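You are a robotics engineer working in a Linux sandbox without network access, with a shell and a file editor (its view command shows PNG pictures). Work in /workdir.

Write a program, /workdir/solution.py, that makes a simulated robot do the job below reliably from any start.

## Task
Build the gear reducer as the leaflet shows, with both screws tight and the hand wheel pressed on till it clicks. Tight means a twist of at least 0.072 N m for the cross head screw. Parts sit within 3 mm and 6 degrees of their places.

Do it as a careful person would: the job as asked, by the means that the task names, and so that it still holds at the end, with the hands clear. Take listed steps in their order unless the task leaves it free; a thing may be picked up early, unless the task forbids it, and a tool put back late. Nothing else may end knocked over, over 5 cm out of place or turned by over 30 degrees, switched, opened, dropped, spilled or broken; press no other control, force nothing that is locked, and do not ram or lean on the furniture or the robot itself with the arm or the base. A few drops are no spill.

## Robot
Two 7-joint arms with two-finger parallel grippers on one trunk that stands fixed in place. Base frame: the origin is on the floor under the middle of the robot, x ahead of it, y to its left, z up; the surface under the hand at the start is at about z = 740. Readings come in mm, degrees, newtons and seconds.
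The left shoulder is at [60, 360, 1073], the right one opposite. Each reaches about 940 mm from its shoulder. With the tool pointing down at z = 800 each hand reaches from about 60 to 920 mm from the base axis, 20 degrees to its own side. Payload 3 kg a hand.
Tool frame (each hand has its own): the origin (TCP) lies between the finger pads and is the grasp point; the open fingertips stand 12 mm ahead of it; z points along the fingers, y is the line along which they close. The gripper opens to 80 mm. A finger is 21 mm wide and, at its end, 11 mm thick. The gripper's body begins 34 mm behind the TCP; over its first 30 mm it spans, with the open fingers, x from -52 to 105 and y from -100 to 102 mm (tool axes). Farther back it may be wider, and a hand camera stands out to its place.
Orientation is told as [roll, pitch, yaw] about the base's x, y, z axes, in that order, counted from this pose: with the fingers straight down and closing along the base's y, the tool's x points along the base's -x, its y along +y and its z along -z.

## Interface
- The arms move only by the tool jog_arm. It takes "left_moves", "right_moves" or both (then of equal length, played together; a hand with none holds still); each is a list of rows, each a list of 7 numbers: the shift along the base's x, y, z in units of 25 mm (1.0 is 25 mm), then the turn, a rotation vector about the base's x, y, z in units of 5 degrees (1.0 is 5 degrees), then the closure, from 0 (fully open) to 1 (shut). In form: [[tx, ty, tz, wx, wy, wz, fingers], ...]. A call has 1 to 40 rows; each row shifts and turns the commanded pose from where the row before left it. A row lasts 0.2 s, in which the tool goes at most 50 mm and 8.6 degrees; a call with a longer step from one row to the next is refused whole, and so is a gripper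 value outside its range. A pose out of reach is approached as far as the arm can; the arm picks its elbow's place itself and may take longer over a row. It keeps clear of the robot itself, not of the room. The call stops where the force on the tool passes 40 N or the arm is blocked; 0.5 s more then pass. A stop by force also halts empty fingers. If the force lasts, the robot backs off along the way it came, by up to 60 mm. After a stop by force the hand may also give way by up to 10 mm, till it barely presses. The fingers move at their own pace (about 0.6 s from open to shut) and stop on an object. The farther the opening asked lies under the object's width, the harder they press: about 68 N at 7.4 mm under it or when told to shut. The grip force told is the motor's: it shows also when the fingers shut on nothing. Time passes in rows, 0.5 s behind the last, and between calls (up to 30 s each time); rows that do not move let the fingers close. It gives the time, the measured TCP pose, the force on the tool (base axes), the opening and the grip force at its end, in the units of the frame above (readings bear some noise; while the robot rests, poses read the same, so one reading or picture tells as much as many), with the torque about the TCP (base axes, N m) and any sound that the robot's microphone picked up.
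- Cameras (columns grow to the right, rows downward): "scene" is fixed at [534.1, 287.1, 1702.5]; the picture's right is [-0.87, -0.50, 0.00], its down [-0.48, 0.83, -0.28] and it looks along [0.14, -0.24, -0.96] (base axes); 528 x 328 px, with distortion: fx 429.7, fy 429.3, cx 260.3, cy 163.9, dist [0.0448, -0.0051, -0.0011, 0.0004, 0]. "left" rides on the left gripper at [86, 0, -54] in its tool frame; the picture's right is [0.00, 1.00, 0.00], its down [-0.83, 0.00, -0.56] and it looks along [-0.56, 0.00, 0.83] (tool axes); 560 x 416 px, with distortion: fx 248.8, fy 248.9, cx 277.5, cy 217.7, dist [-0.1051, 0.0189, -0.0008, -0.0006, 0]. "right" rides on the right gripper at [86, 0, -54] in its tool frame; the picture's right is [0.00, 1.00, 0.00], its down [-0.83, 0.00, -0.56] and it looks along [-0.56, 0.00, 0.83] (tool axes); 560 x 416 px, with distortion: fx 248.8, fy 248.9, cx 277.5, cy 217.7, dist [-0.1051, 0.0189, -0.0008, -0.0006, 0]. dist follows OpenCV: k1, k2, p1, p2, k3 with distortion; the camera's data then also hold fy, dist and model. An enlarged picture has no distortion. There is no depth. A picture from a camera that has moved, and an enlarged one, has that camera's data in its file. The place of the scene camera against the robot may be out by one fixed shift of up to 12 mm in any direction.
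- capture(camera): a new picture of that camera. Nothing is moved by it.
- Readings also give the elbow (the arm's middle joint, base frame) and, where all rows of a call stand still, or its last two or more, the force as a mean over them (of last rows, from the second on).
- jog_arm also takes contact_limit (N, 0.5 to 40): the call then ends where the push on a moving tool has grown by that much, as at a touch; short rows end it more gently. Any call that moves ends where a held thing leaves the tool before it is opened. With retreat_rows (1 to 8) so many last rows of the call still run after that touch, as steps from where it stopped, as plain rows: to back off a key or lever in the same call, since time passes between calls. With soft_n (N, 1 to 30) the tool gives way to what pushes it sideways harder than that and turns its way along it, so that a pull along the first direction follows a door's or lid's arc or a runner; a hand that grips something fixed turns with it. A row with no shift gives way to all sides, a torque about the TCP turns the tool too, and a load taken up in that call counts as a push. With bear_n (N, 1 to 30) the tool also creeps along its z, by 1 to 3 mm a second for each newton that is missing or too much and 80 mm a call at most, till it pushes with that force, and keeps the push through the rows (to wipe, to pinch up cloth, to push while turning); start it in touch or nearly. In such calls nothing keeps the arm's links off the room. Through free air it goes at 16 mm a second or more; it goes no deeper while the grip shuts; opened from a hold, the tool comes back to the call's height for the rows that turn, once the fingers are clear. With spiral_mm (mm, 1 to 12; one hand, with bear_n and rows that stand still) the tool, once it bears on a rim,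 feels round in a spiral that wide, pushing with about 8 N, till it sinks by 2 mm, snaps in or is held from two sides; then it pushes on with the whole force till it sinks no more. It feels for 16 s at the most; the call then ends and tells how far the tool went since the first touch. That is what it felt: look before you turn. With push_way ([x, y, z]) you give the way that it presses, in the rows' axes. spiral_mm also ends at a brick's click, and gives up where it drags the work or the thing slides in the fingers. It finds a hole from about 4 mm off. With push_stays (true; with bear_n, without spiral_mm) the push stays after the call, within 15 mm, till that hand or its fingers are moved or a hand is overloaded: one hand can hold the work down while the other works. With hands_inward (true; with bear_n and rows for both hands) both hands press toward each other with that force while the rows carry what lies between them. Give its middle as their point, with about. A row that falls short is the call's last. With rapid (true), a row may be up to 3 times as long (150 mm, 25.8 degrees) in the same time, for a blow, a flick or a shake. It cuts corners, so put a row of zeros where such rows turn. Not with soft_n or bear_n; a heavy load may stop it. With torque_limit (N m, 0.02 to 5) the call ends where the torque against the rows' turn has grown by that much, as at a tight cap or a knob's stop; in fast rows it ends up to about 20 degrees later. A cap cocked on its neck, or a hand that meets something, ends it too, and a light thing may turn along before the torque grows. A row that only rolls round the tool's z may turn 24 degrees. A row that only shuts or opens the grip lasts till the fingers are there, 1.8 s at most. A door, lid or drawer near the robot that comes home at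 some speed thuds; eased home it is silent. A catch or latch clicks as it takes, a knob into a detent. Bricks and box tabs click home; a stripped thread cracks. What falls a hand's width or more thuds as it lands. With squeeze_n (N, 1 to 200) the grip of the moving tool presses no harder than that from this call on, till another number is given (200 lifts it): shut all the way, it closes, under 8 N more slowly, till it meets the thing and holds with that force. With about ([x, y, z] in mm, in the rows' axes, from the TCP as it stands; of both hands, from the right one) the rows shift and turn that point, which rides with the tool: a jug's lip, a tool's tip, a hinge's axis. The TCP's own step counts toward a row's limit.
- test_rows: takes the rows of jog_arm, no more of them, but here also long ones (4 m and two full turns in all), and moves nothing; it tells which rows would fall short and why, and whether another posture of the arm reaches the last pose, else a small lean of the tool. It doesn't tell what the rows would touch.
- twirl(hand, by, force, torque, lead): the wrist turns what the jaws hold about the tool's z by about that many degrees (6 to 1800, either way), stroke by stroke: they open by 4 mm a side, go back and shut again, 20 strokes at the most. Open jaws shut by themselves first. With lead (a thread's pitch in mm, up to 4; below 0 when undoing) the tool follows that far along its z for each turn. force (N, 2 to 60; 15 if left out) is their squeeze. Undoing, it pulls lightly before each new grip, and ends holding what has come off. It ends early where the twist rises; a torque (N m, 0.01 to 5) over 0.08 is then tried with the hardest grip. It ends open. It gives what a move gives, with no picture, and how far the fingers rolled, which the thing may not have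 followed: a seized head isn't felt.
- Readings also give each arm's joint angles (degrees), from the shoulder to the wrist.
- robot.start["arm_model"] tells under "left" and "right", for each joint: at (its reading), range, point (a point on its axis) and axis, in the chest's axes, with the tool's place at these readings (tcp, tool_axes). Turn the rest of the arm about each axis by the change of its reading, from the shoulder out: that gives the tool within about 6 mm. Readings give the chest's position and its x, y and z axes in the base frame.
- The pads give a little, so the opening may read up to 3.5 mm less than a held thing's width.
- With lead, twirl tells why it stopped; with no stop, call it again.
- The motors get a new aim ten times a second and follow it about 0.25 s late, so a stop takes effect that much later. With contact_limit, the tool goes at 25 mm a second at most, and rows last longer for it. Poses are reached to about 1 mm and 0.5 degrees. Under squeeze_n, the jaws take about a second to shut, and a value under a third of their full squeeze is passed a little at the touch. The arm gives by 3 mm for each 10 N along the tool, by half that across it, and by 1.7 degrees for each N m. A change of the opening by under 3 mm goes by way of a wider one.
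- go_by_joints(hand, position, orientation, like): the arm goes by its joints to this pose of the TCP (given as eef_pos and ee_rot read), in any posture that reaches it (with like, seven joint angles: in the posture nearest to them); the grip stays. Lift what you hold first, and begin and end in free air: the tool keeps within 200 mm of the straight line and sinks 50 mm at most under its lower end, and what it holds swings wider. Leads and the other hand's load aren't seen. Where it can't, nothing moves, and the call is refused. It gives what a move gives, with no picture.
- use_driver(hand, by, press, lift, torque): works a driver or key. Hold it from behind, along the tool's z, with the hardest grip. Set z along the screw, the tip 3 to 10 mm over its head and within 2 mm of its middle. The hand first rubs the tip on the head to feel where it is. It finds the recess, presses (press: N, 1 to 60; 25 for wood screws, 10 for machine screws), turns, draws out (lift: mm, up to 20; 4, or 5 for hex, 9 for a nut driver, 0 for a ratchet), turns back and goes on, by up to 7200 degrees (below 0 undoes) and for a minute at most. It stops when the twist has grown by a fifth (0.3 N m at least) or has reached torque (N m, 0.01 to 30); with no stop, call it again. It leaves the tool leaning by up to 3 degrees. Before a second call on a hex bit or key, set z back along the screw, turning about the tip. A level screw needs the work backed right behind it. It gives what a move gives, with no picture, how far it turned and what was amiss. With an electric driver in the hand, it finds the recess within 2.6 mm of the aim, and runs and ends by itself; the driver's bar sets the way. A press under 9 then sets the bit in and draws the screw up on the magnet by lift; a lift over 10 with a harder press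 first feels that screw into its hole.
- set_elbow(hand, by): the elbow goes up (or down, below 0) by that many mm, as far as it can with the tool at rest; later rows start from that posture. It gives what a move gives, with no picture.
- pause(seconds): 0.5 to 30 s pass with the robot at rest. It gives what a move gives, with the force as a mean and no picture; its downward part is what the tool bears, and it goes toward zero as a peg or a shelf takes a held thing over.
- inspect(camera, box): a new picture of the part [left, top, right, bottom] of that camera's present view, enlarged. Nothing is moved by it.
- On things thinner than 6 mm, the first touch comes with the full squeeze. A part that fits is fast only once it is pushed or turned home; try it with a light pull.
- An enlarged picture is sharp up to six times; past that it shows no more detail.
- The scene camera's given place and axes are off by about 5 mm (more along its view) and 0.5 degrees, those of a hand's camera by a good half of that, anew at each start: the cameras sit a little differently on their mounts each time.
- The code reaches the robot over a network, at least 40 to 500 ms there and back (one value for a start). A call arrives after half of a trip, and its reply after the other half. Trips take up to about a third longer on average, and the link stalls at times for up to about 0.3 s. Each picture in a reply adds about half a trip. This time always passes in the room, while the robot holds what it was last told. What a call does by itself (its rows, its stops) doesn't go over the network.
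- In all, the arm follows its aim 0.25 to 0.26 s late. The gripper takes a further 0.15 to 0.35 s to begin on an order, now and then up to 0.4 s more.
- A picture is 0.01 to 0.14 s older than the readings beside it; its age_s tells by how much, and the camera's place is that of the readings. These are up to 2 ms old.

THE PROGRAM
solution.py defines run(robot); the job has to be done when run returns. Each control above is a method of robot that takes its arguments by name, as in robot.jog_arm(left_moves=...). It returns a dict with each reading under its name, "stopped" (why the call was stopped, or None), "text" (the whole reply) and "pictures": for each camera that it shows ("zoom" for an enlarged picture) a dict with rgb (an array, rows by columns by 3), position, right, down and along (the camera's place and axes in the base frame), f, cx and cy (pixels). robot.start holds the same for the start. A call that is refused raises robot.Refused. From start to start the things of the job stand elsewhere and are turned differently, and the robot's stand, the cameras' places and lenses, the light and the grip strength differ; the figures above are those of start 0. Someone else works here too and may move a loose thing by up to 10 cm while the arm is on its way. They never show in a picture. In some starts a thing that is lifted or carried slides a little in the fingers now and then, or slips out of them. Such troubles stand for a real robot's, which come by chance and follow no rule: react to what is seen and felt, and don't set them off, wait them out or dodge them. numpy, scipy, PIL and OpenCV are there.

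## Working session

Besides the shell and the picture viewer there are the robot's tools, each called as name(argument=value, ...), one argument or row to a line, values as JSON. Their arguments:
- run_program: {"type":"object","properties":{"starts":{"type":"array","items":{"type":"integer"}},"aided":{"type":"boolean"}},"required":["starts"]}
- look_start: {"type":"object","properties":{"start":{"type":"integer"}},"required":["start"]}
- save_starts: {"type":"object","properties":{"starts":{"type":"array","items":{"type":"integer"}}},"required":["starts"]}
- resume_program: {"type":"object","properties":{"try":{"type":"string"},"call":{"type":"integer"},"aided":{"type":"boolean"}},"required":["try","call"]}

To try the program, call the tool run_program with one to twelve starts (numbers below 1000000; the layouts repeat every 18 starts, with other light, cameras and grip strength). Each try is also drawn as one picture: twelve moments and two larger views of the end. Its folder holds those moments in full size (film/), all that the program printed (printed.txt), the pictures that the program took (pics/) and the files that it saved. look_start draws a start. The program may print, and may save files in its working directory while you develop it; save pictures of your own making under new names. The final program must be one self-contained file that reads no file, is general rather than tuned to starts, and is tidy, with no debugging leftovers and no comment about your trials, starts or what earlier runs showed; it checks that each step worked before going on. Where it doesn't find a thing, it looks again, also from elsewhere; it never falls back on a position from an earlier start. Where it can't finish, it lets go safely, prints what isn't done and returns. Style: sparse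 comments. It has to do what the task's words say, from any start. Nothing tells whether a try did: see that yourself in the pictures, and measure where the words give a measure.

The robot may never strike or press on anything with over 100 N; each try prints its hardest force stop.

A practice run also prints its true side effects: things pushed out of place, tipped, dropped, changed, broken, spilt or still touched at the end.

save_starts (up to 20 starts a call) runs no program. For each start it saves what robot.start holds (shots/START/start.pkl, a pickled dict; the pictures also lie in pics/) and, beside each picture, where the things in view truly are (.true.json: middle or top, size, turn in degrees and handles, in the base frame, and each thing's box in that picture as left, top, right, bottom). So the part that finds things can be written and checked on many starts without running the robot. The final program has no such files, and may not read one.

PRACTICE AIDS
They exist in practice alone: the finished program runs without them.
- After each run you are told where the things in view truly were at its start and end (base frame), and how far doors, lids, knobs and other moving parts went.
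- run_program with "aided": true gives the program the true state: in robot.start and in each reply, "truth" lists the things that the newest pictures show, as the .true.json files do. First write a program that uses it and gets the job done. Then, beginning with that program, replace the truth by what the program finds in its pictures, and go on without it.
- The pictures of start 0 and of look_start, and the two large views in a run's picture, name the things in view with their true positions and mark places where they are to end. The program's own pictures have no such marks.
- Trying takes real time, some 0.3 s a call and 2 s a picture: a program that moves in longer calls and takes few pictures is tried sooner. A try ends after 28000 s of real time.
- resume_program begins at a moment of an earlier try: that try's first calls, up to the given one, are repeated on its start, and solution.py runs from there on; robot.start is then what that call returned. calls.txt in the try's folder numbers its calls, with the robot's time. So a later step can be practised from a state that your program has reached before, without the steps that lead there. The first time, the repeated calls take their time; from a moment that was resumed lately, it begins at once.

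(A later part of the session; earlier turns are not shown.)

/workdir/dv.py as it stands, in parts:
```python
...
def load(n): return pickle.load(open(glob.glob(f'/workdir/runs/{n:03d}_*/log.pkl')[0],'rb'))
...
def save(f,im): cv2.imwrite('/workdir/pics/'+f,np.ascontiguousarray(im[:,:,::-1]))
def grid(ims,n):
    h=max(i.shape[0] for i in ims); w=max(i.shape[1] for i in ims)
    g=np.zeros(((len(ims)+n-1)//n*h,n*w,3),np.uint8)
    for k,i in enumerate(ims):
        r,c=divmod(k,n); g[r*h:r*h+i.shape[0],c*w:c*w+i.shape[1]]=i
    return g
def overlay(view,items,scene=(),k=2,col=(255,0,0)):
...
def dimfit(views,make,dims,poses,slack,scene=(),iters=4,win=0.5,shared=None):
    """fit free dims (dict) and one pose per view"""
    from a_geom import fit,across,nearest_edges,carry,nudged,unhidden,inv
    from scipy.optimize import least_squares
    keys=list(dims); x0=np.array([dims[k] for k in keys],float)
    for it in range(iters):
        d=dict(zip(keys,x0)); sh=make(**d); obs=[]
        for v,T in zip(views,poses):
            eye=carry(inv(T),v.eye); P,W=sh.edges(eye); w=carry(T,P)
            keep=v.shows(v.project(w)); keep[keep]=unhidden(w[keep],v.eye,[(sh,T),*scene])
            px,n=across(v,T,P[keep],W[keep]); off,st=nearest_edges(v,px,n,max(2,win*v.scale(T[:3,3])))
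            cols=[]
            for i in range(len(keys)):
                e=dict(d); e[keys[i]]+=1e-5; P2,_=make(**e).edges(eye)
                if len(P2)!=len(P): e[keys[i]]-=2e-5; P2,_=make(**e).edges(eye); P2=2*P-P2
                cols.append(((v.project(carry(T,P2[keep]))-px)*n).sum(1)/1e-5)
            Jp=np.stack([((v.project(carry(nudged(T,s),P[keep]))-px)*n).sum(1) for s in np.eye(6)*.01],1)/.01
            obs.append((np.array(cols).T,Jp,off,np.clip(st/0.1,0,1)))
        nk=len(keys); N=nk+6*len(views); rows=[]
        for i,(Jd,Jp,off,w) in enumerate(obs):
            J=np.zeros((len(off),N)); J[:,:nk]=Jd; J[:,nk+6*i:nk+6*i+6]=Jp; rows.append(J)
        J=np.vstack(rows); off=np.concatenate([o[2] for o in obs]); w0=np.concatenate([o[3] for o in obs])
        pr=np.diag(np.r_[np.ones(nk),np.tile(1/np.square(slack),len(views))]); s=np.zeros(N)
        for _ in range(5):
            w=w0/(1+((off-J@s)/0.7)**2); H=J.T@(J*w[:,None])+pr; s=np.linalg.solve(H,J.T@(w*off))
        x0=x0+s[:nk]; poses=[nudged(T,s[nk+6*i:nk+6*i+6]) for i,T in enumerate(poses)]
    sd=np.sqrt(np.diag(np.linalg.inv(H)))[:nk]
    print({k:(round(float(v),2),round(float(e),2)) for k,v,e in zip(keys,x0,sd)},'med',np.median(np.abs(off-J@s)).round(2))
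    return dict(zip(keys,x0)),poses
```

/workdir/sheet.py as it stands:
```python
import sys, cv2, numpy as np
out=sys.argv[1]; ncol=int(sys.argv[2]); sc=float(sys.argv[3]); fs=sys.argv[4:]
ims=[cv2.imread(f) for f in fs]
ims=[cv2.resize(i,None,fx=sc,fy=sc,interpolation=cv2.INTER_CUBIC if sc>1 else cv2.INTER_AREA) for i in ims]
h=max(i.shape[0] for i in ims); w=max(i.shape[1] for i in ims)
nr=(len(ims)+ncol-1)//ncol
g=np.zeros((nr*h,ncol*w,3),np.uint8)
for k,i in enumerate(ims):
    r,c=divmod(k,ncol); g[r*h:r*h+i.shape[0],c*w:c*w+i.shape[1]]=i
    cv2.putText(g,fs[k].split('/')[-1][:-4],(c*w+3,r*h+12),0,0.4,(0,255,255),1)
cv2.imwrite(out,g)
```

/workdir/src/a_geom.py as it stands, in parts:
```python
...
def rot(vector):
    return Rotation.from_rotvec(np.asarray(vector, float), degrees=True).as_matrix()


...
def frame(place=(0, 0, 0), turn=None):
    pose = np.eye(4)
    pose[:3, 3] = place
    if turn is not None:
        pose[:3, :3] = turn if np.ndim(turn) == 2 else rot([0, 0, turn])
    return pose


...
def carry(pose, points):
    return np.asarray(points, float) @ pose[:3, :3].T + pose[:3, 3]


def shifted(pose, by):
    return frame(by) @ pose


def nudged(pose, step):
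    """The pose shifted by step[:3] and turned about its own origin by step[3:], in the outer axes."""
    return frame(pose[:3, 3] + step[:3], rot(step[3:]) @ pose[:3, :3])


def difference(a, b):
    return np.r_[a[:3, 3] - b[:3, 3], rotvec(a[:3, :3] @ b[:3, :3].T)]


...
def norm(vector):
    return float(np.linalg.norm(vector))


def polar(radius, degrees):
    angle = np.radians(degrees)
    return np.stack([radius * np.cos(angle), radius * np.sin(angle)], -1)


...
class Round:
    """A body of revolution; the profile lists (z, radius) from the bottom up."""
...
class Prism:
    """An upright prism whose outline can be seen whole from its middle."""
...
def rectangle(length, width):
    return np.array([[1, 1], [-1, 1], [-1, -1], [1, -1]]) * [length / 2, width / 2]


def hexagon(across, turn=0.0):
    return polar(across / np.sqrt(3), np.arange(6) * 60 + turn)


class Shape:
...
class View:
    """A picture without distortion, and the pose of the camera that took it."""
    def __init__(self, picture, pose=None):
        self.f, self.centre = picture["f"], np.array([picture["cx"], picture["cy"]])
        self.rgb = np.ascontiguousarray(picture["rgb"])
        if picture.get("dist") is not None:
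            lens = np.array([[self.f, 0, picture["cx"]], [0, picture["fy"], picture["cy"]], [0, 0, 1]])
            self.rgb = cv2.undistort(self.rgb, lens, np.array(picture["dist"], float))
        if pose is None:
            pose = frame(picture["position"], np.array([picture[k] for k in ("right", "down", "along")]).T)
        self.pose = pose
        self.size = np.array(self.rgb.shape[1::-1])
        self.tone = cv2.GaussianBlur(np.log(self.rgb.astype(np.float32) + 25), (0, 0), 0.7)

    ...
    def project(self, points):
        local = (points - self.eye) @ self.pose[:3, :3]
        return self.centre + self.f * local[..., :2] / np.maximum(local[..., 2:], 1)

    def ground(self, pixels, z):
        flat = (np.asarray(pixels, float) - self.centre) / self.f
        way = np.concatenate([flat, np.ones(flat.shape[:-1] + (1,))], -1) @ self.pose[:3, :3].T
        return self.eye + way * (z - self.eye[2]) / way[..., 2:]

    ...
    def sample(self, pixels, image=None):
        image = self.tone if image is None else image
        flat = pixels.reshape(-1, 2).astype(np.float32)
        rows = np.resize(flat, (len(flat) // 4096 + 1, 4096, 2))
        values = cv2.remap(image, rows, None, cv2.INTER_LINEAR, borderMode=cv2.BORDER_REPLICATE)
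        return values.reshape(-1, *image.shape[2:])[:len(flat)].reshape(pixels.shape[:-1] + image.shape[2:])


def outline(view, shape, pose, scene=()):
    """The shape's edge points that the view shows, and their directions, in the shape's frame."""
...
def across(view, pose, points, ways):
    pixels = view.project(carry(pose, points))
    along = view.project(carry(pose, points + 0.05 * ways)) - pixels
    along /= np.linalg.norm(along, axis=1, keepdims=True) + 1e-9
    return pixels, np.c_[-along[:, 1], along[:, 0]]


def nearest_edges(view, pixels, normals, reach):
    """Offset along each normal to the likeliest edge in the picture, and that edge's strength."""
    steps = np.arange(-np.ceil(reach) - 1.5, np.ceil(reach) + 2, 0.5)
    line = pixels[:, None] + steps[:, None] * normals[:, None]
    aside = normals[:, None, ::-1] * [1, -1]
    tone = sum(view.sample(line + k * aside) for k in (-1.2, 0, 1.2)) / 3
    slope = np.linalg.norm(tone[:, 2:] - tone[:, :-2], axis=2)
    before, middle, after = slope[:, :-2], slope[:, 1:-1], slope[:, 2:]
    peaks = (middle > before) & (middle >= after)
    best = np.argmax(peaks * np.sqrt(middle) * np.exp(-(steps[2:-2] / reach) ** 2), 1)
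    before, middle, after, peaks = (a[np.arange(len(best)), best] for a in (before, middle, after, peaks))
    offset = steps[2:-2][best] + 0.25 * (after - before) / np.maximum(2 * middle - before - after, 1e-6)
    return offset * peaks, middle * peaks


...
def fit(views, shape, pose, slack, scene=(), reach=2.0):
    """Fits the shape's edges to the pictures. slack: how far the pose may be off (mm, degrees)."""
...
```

View /workdir/pics/s.png

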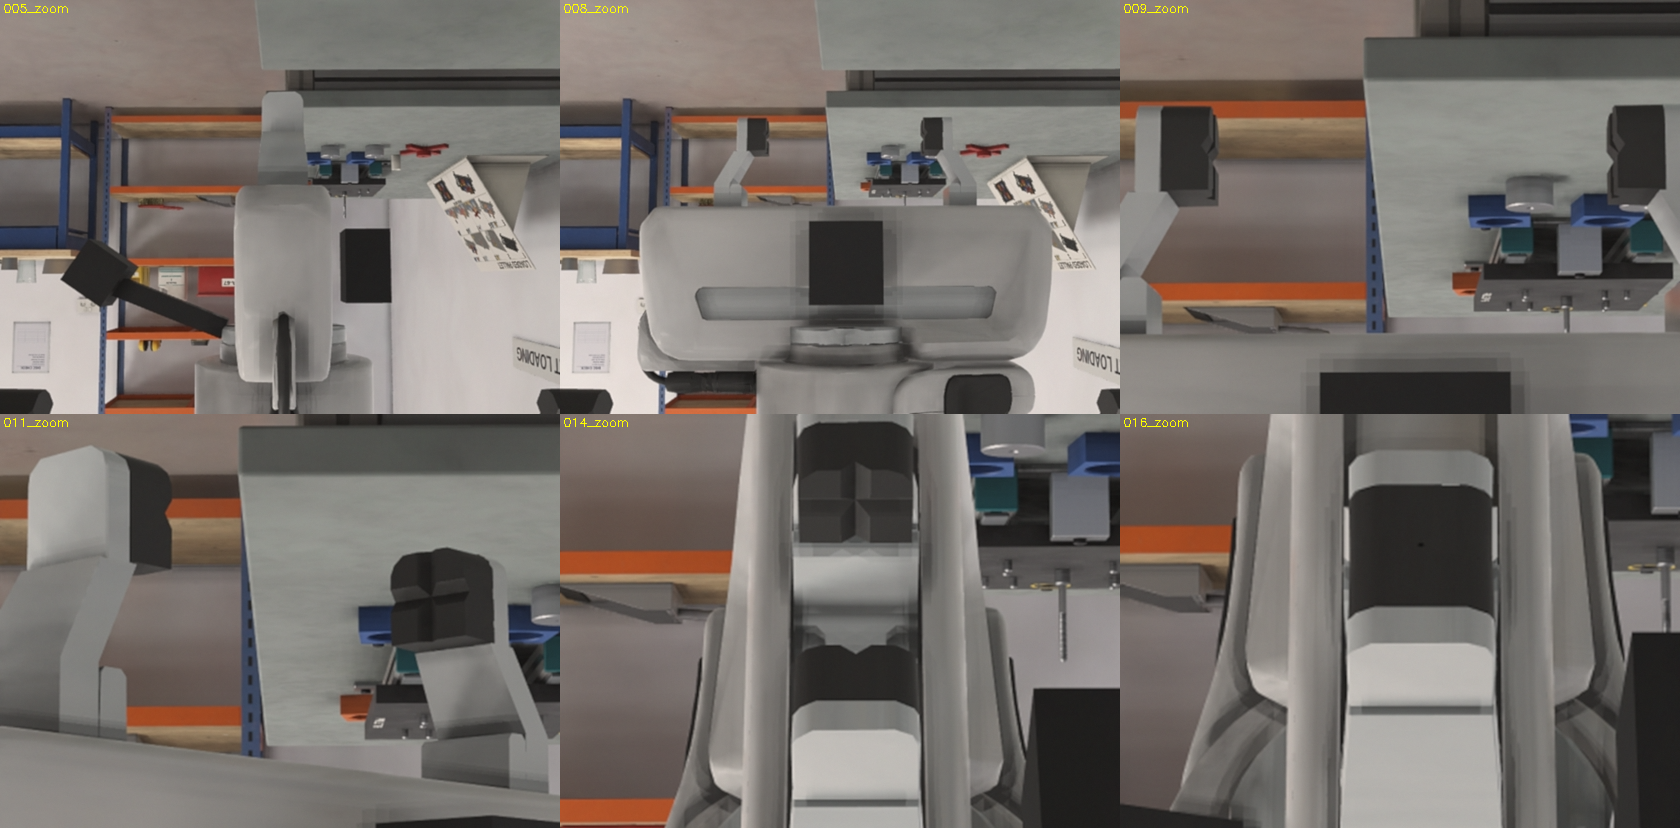

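```bash
cd /workdir; R=$(ls -d runs/* | tail -1); python3 sheet.py pics/s.png 4 0.8 $(ls $R/pics/*zoom.png | tail -n +7 | sed -n '1,2p;5,22p')
```

```text
(no output)
```

View /workdir/pics/s.png

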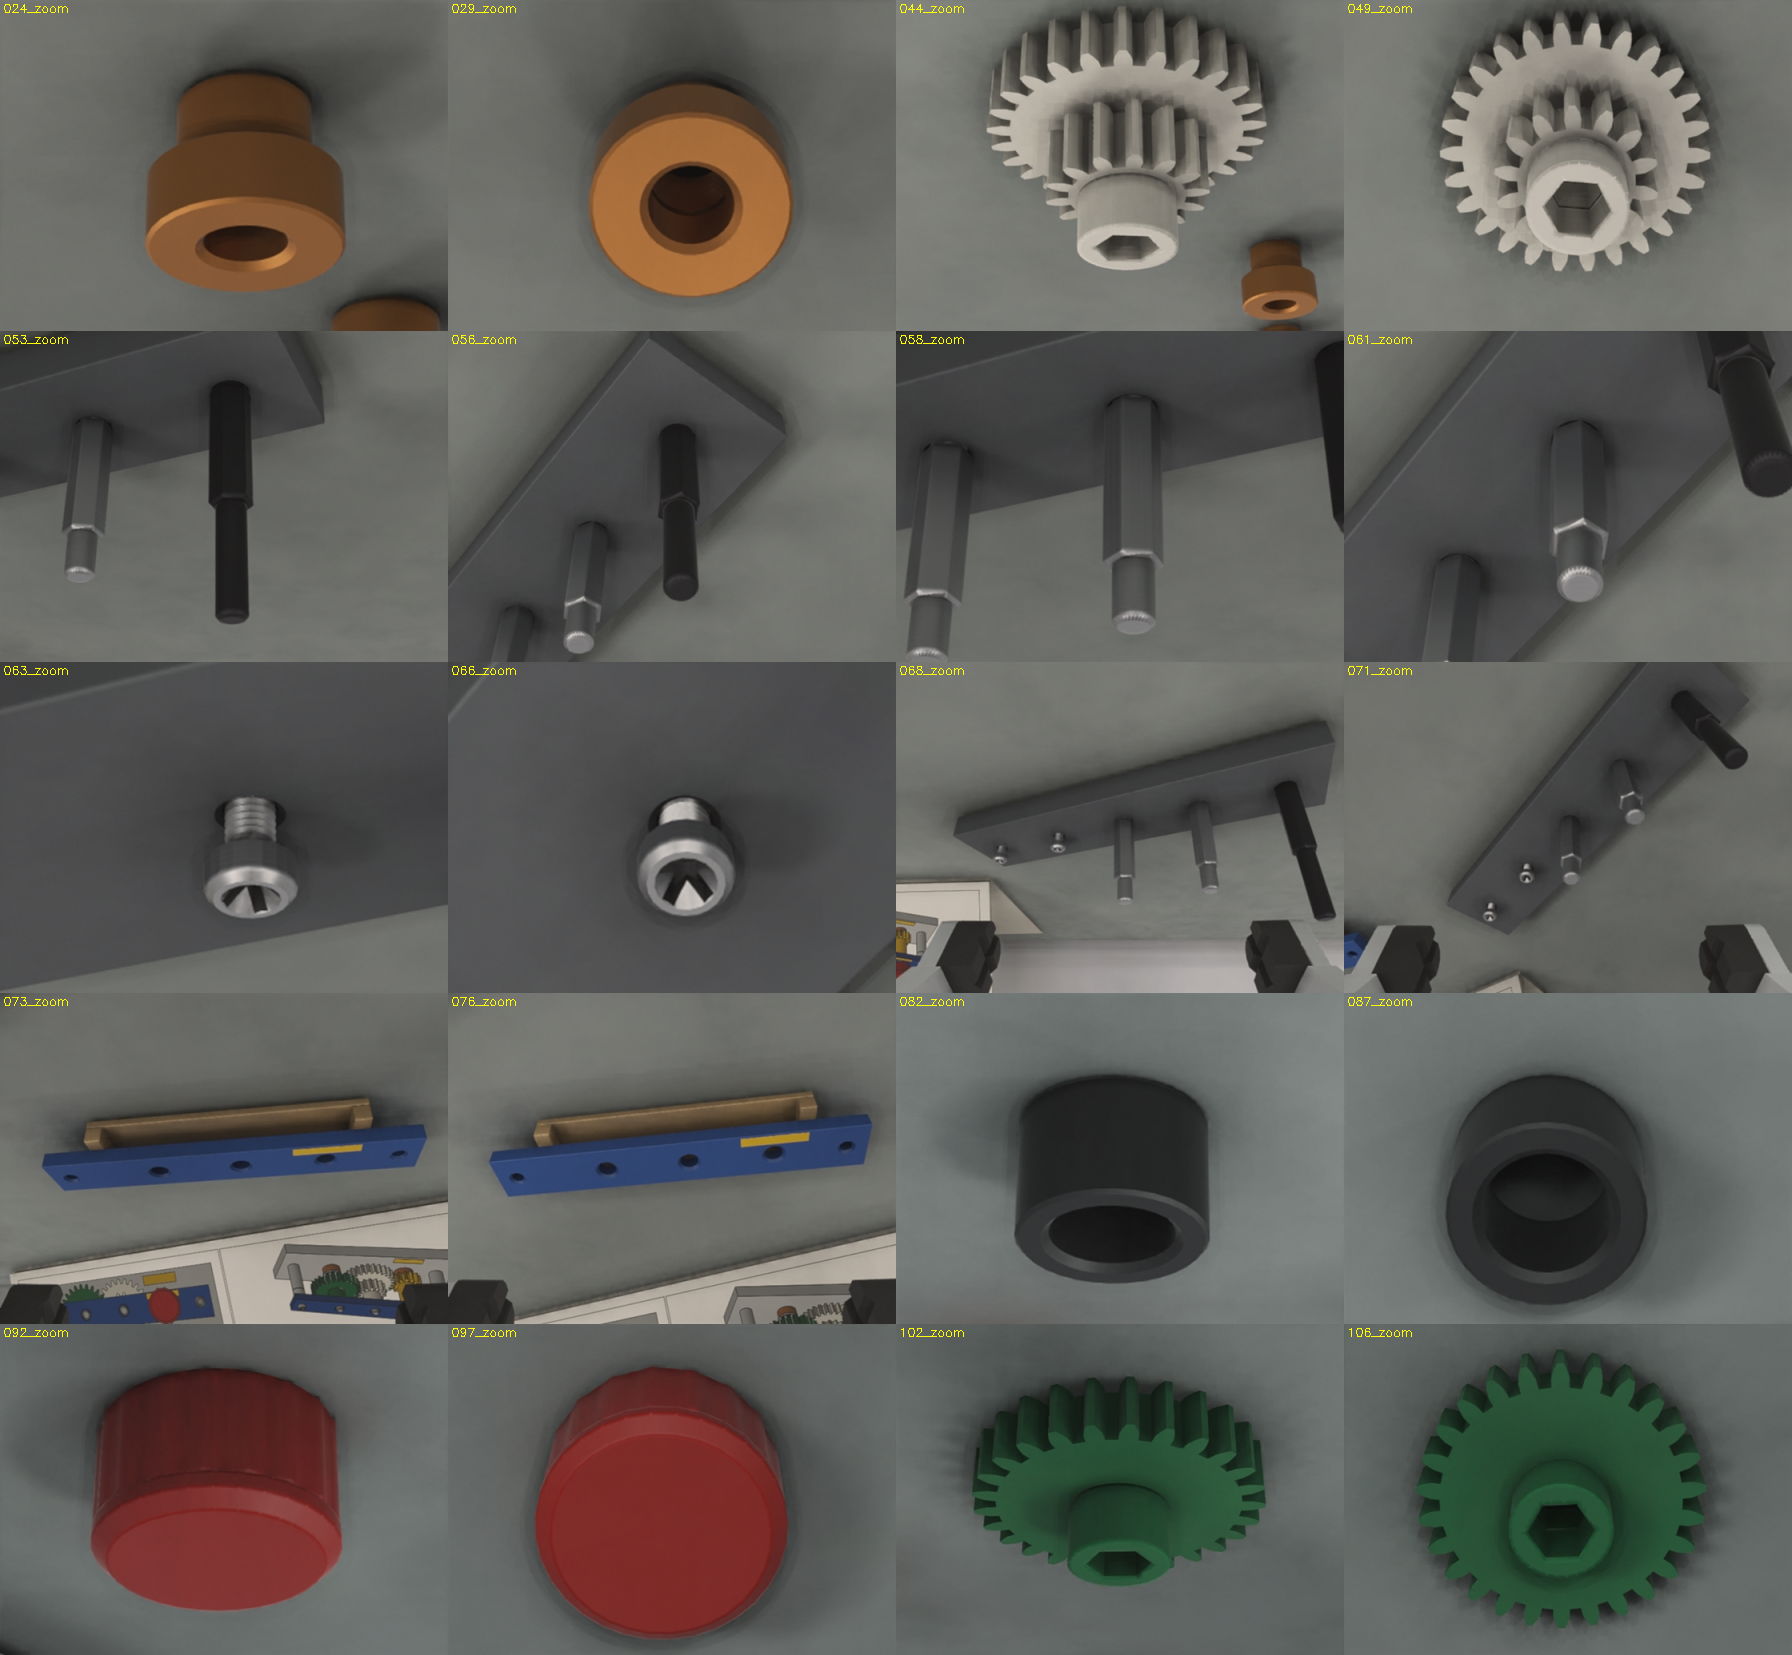

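```bash
cd /workdir; cat >> src/a_geom.py <<'E'


def edge_maps(view, blur):
    """For twelve directions, how clearly an edge runs across that direction at each pixel."""
    tone = cv2.GaussianBlur(view.tone, (0, 0), blur)
    gx, gy = (cv2.Sobel(tone, cv2.CV_32F, *order) * (np.hypot(blur, 1) / 8) for order in ((1, 0), (0, 1)))
    xx, xy, yy = (gx * gx).sum(2), (gx * gy).sum(2), (gy * gy).sum(2)
    sizes = [np.sqrt(np.maximum(c * c * xx + 2 * c * s * xy + s * s * yy, 0))
             for c, s in polar(1, np.arange(12) * 15).astype(np.float32)]
    return [(sizes[i] - sizes[i - 6]) / (sizes[i] + sizes[i - 6] + 0.04) for i in range(12)]


def search(view, shape, poses, radius, scene=(), grain=0.5, level=True):
    """Slides each pose's outline over the picture, up to radius mm; gives (score, pose), best first."""
    scale = view.scale(poses[0][:3, 3])
    blur = max(0.8, grain * scale)
    stride = max(1, int(blur * 0.8))
    span = int(np.ceil(radius * scale / stride)) * stride
    maps = [np.pad(m, span) for m in edge_maps(view, blur)]
    found = []
    for pose in poses:
        points, ways = outline(view, shape, pose, scene)
        if len(points) < 8:
            continue
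        every = 1 + len(points) // 500
        pixels, normals = across(view, pose, points[::every], ways[::every])
        kinds = np.rint(np.arctan2(normals[:, 1], normals[:, 0]) * 12 / np.pi).astype(int) % 12
        score = sum(maps[k][v:v + 2 * span + 1:stride, u:u + 2 * span + 1:stride]
                    for (u, v), k in zip(np.rint(pixels).astype(int), kinds)) / len(kinds)
        slide = np.array(np.unravel_index(np.argmax(score), score.shape))[::-1] * stride - span
        middle = carry(pose, points.mean(0))
        if level:
            shift = view.ground(view.project(middle) + slide, middle[2]) - middle
        else:
            shift = view.pose[:3, :2] @ slide / view.scale(middle)
        found.append((float(score.max()), shifted(pose, shift)))
    return sorted(found, key=lambda entry: -entry[0]) or [(0.0, poses[0])]
E
cat > t2.py <<'E'
from dv import *
from a_geom import *
import sys
L=load(6)
X0=frame([86,0,-54],np.array([[0,1,0],[-.827,0,-.5622],[-.5622,0,.827]]).T)
XL=nudged(X0,np.array([3.71,-0.34,-8.66,-0.26,0.29,0.76]))
def views(tag): return [View(l['pic'],frame(l['cp'],l['cR'])@(XL if l['h']=='left' else X0)) for l in L if l['tag']==tag]
def teeth(n,tip=2,root=2.5,wt=.6,wp=1.4,wr=1.5,turn=0):
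    r=n
    half=[(r-root,wr),(r,wp),(r+tip,wt)]
    pts=[(np.sqrt(a*a-w*w),-w) for a,w in half]+[(np.sqrt(a*a-w*w),w) for a,w in half[::-1]]
    return np.concatenate([np.array(pts)@rot([0,0,turn+k*360/n])[:2,:2].T for k in range(n)])
def bush(h=17,s=9,rs=6.8,c=.5,rb=4.2,cb=.8):
    return Shape([Round([(0,rs-.6),(.6,rs),(s,rs),(s,10),(h-c,10),(h,10-c)],rims=[3,4,5])],[Round([(0,rb),(h-cb,rb),(h,rb+cb)],rims=[1,2])],pitch=.5)
def double(h1=10,h2=25,h=35,rh=9.5,af=10.4,t2=0,th=0,wt=.6,wp=1.4,wr=1.5,root=2.5,vt=.5,vp=1.4,vr=1.3,root2=2.5,tip2=2):
    return Shape([Prism(teeth(26,2,root,wt,wp,wr),0,h1,levels=[h1],uprights=False),Prism(teeth(14,tip2,root2,vt,vp,vr,t2),h1,h2,levels=[h2],uprights=False),Round([(h2,rh),(h-.3,rh),(h,rh-.3)],rims=[0,2])],[Prism(hexagon(af,th),0,h,levels=[h],uprights=False)],pitch=.7)
def output(h1=10,rh=9.5,af=10.4,th=0,wt=.6,wp=1.4,wr=1.5,root=2.5,h=22):
    return Shape([Prism(teeth(26,2,root,wt,wp,wr),0,h1,levels=[h1],uprights=False),Round([(h1,rh),(h-.3,rh),(h,rh-.3)],rims=[0,2])],[Prism(hexagon(af,th),0,h,levels=[h],uprights=False)],pitch=.7)
def spacer(h=13,c=.5,rb=6.2,cb=.8,r=9.5):
    return Shape([Round([(0,r-c),(c,r),(h-c,r),(h,r-c)],rims=[1,2,3])],[Round([(0,rb),(h-cb,rb),(h,rb+cb)],rims=[1,2])],pitch=.5)
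def wheel(h=18,c=1.5,r=15,ch=1.5):
    return Shape([Round([(0,r),(h-ch,r),(h,r-c)])],pitch=.5)
def shaft(top=60,hx=49,r=4,c=1):
    return Shape([Prism(hexagon(10,30),12,hx,levels=[hx]),Round([(hx,r),(top-c,r),(top,r-c)],rims=[1,2])],pitch=.5)
def screw(r=4.5,s=12,rs=2.4,c=1,ri=2.8):
    return Shape([Round([(7,rs),(s,rs),(s,r),(16-c,r),(16,r-c)],rims=[2,3,4])],[Round([(13,0.1),(16,ri)],rims=[1])],pitch=.3)
def bridge(h0=-46.35,h1=-6.05,h2=34.25,r=4.3,c=.8,px=80,rs=2.9,mx=-46.35,my=-10,ml=30,mw=5,W=26,H=8):
    return Shape([Prism(rectangle(180,W),0,H)],[Round([(0,r),(H-c,r),(H,r+c)],(x,0),rims=[1,2]) for x in(h0,h1,h2)]+[Round([(0,rs),(H-c,rs),(H,rs+c)],(x,0),rims=[1,2]) for x in(-px,px)],[Prism(rectangle(ml,mw),0,H,(mx,my),levels=[H],uprights=False)],pitch=1)
import inspect
def defaults(f): return {k:v.default for k,v in inspect.signature(f).parameters.items()}
if __name__=='__main__':
  ims=[]
  for tag,f,p,yaws,fixed in [('bush',bush,(724,213,740),[0],[]),('double',double,(671,350,740),[-95],[]),('output',output,(646,-205,740),[-117],[]),('spacer',spacer,(578,-92,740),[0],['r']),('wheel',wheel,(622,-45,740),[0],['r']),('short',shaft,(846,347,744),[-68],['top']),('input',lambda top=78,hx=49,r=4,c=1:shaft(top,hx,r,c),(830,387,744),[-68],['top']),('screw',screw,(879,268,749),[0],['r']),('bridge',bridge,(862,38,754),[-103],[])]:
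    V=views(tag); d=defaults(f); sh=f(); P=[]
    for k in fixed: d.pop(k)
    if tag in('double','output'):
        d['th']=0
        sc={th:search(V[1],f(th=th),[frame(p,yaws[0])],8)[0][0] for th in (0,30)}; print(sc); d['th']=max(sc,key=sc.get); sh=f(**d)
    for v in V:
        s,T=search(v,sh,[frame(p,y) for y in yaws],8)[0]
        T=fit([v],sh,T,[5,5,5,1,1,2],reach=1.5).pose; P.append(T)
    print(tag,end=' ')
    d,P=dimfit(V,f,d,P,[5,5,5,.3,.3,2],iters=8,win=.5)
    print('   ',[difference(T,frame(p,yaws[0])) for T in P])
    ims+=[overlay(v,[(f(**d),T)],k=0.8) for v,T in zip(V,P)]
  save('s.png',grid(ims,4))
E
python3 t2.py
```

```text
bush {'h': (16.85, 0.69), 's': (9.16, 0.69), 'rs': (6.91, 0.03), 'c': (0.4, 0.01), 'rb': (4.22, 0.01), 'cb': (0.81, 0.01)} med 0.2
    [array([ 0.43, -2.12,  3.84, -0.04, -0.35, -0.  ]), array([-0.17, -0.68,  0.62,  0.05, -0.12, -0.05])]
{0: 0.3034609346796337, 30: 0.32698656639762225}
double {'h1': (10.73, 0.57), 'h2': (24.31, 0.57), 'h': (35.14, 0.57), 'rh': (9.24, 0.02), 'af': (10.53, 0.05), 't2': (-0.01, 0.07), 'th': (29.81, 0.63), 'wt': (0.64, 0.07), 'wp': (1.77, 0.02), 'wr': (0.94, 0.02), 'root': (3.23, 0.05), 'vt': (0.56, 0.05), 'vp': (1.45, 0.03), 'vr': (1.51, 0.03), 'root2': (2.88, 0.04), 'tip2': (1.47, 0.05)} med 0.39
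    [array([ 1.07,  4.02,  4.24, -0.06, -0.31, -0.56]), array([ 3.13, -0.83,  6.05,  0.21, -0.45, -0.86])]
{0: 0.3516847078653797, 30: 0.38404316308394776}
output {'h1': (10.39, 0.69), 'rh': (9.31, 0.02), 'af': (10.22, 0.05), 'th': (30.0, 0.58), 'wt': (0.42, 0.07), 'wp': (1.73, 0.02), 'wr': (1.01, 0.02), 'root': (3.07, 0.05), 'h': (21.86, 0.69)} med 0.48
    [array([ 0.29,  0.13,  4.11,  0.18,  0.07, -0.12]), array([ 0.33,  1.87,  1.69,  0.42, -0.37, -0.19])]
spacer {'h': (13.5, 0.03), 'c': (0.4, 0.01), 'rb': (6.18, 0.01), 'cb': (0.81, 0.01)} med 0.24
    [array([ 4.95,  1.56, -0.37,  0.1 ,  0.17,  0.02]), array([ 3.48, -0.24, -2.95,  0.49, -0.88, -0.25])]
wheel {'h': (17.92, 0.03), 'c': (1.71, 0.01), 'ch': (1.79, 0.02)} med 0.32
    [array([ 4.84,  4.54, -0.23,  0.15,  0.22,  0.09]), array([ 4.31, -1.15, -1.77,  0.52,  0.15,  0.12])]
short Traceback (most recent call last):
  File "/workdir/t2.py", line 43, in <module>
    d,P=dimfit(V,f,d,P,[5,5,5,.3,.3,2],iters=8,win=.5)
        ~~~~~~^^^^^^^^^^^^^^^^^^^^^^^^^^^^^^^^^^^^^^^^
  File "/workdir/dv.py", line 47, in dimfit
    if len(P2)!=len(P): e[keys[i]]-=2e-5; P2,_=make(**e).edges(eye); P2=2*P-P2
                                                                        ~~~^~~
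ValueError: operands could not be broadcast together with shapes (637,3) (631,3) 
```

View /workdir/pics/s.png

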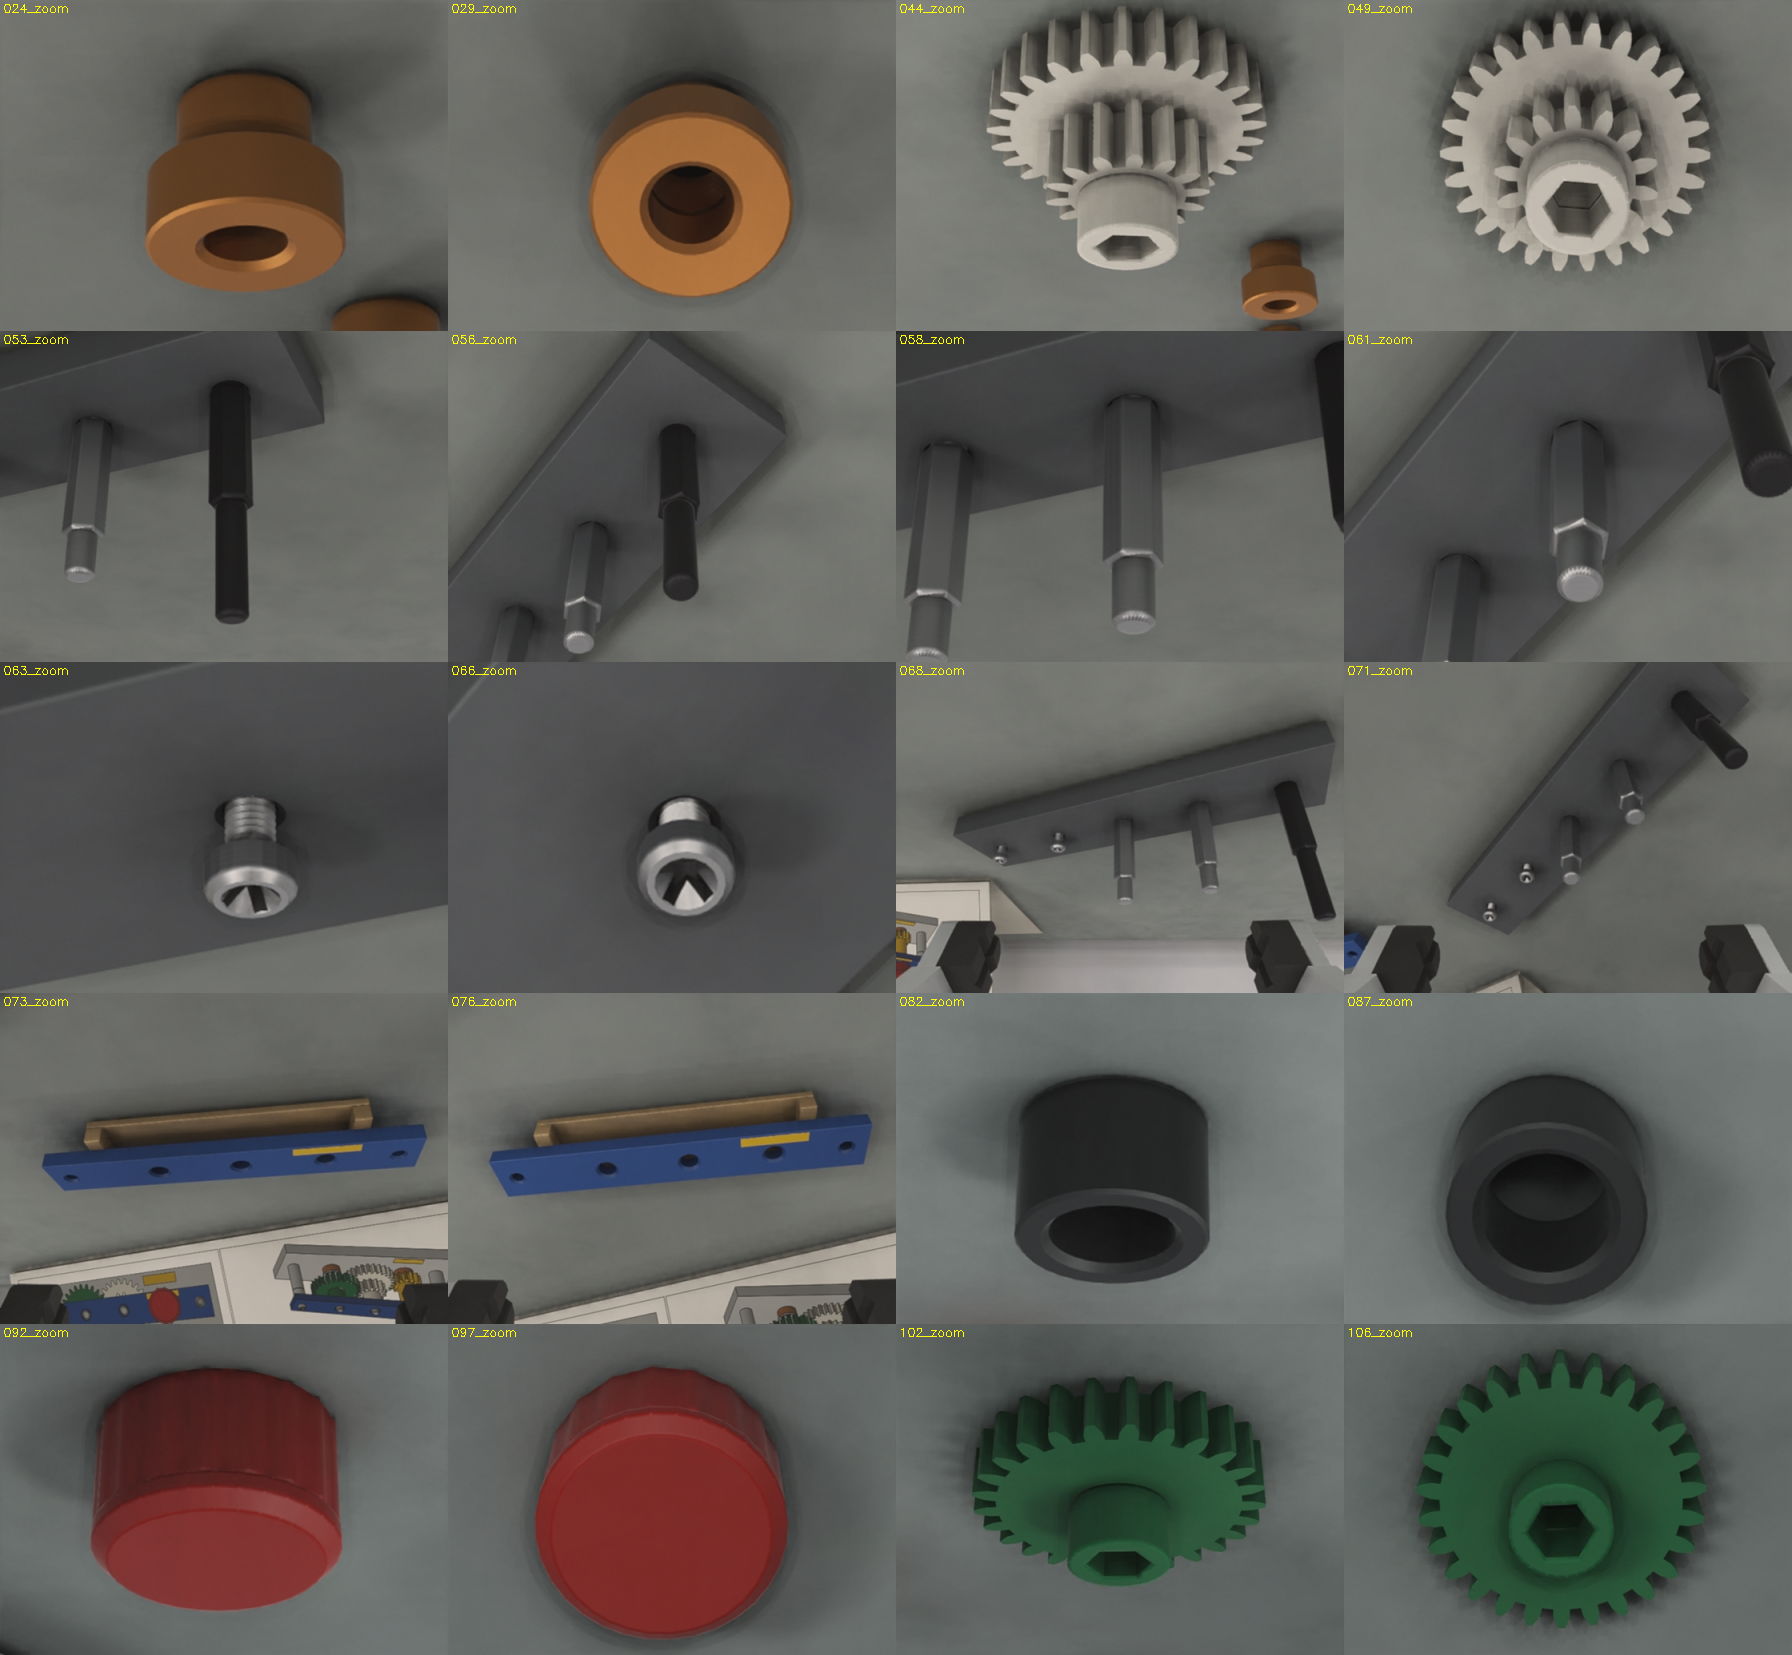

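```bash
cd /workdir; cat > t3.py <<'E'
from dv import *
from a_geom import *
L=load(5)
X0=frame([86,0,-54],np.array([[0,1,0],[-.827,0,-.5622],[-.5622,0,.827]]).T)
def base(W=60,H=13.6,h0=-46.35,h1=-6.05,h2=34.25,r=6.95,c=.8,px=80,pr=7,PH=59,ir=2.4,mx=-46.35,my=-22.7,ml=30.6,mw=7.5):
    return Shape([Prism(rectangle(192,W),0,H,levels=[H],uprights=False)]+[Round([(H,pr),(PH-.4,pr),(PH,pr-.4)],(x,0),rims=[2]) for x in(-px,px)],
      [Round([(0,r),(H-c,r),(H,r+c)],(x,0),rims=[1,2]) for x in(h0,h1,h2)]+[Round([(PH-10,ir),(PH-.6,ir),(PH,ir+.6)],(x,0),rims=[1,2]) for x in(-px,px)],
      [Prism(rectangle(ml,mw),0,H,(mx,my),levels=[H],uprights=False)],pitch=1.5)
if __name__=='__main__':
  B=frame([708,22,740],-78); sh=base()
  XL=nudged(X0,np.array([3.71,-0.34,-8.66,-0.26,0.29,0.76]))
  for i in list(range(11))+[20,21,23]:
    l=L[i]; v=View(l['pic'],frame(l['cp'],l['cR'])@XL)
    T=fit([v],sh,B,[5,5,5,2,2,2],reach=5).pose; T=fit([v],sh,T,[5,5,5,2,2,2],reach=1).pose
    f0=v.f
    for it in range(4):
        P,W=outline(v,sh,T); px,n=across(v,T,P,W); off,st=nearest_edges(v,px,n,2); tgt=px+n*off[:,None]; w=np.clip(st/.1,0,1)
        def res(x):
            v.f=f0*(1+x[6]/100); return ((v.project(carry(nudged(T,x[:6]),P))-tgt)*n).sum(1)*w
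        s=least_squares(res,np.r_[np.zeros(6),100*(v.f/f0-1)],loss='cauchy',f_scale=.3); res(s.x); T=nudged(T,s.x[:6])
    print(i,'f%',s.x[6].round(2),difference(T,B),np.median(np.abs(s.fun)).round(3))
E
python3 t3.py
```

```text
0 f% -0.03 [ 0.04  0.73  1.45  0.22 -0.13 -0.97] 0.178
1 f% 0.27 [-0.76 -0.77  1.49  0.3   0.1  -1.08] 0.151
2 f% -0.96 [-1.38  0.17  3.43 -0.01 -0.03 -1.03] 0.19
3 f% -0.5 [-2.07 -0.21  2.32  0.23 -0.21 -1.17] 0.143
4 f% -0.01 [-0.2  -0.88  2.62 -0.05 -0.22 -1.23] 0.198
5 f% -0.12 [-1.95 -0.4   1.16  0.33 -0.17 -0.83] 0.201
6 f% 0.0 [ 0.6  -1.27  1.7   0.28 -0.8  -1.96] 0.265
7 f% -0.09 [ 0.03 -1.18 -0.33 -0.13 -0.18 -1.  ] 0.169
8 f% -0.67 [ 0.38 -0.48  1.29  0.   -0.12 -0.99] 0.155
9 f% -0.66 [-0.67 -0.32  3.39  0.41 -0.07 -1.06] 0.182
10 f% -0.09 [-0.55 -1.23  1.17  0.    0.07 -0.9 ] 0.189
20 f% 0.17 [ 0.41 -1.19  0.41  0.04  0.07 -0.9 ] 0.194
21 f% -0.63 [-0.18 -0.76  1.93  0.13  0.   -0.82] 0.145
23 f% 2.38 [ 2.08 -1.27 -3.36  0.07 -0.33 -0.88] 0.199
```

```bash
cd /workdir; python3 - <<'E'
s=open('src/a_geom.py').read()
s=s.replace("self.tone = cv2.GaussianBlur(np.log(self.rgb.astype(np.float32) + 25), (0, 0), 0.7)","self.tone = cv2.GaussianBlur(self.rgb.astype(np.float32) + 25, (0, 0), 0.7)")
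s=s.replace("""    slope = np.linalg.norm(tone[:, 2:] - tone[:, :-2], axis=2)
""","""    slope = np.linalg.norm((tone[:, 2:] - tone[:, :-2]) / tone.mean(1, keepdims=True), axis=2)
""")
s=s.replace("tone = cv2.GaussianBlur(view.tone, (0, 0), blur)","tone = np.log(cv2.GaussianBlur(view.tone, (0, 0), blur))")
open('src/a_geom.py','w').write(s)
s=open('dv.py').read()
s=s.replace("x0=np.array([dims[k] for k in keys],float)","x0=np.array([dims[k] for k in keys],float)+np.random.rand(len(keys))*1e-2")
open('dv.py','w').write(s)
E
cat > t4.py <<'E'
from t2 import *
def rect(v,T,z,w,s):
    X,Y=np.meshgrid(np.arange(-w/2,w/2,1/s),-np.arange(-w/2,w/2,1/s))
    return v.sample(v.project(carry(T,np.stack([X,Y,0*X+z],-1))),v.rgb)
ims=[]
v=views('output')[1]; sh=output(th=30,h1=10.5,rh=9.3); T=fit([v],sh,search(v,sh,[frame((646,-205,740),-117)],8)[0][1],[5,5,5,1,1,2]).pose
im=rect(v,T,10.5,60,12).copy()
for r in(23.5,26,28): cv2.circle(im,(360,360),int(r*12),(255,0,0),1)
ims.append(im)
v=views('double')[1]; sh=double(th=30,h1=10.5,h2=24,rh=9.3); T=fit([v],sh,search(v,sh,[frame((671,350,740),-95)],8)[0][1],[5,5,5,1,1,2]).pose
im=rect(v,T,24,36,20).copy()
for r in(11.5,14,16): cv2.circle(im,(360,360),int(r*20),(255,0,0),1)
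ims.append(im)
save('s.png',grid(ims,2))
E
python3 t4.py
```

```text
(no output)
```

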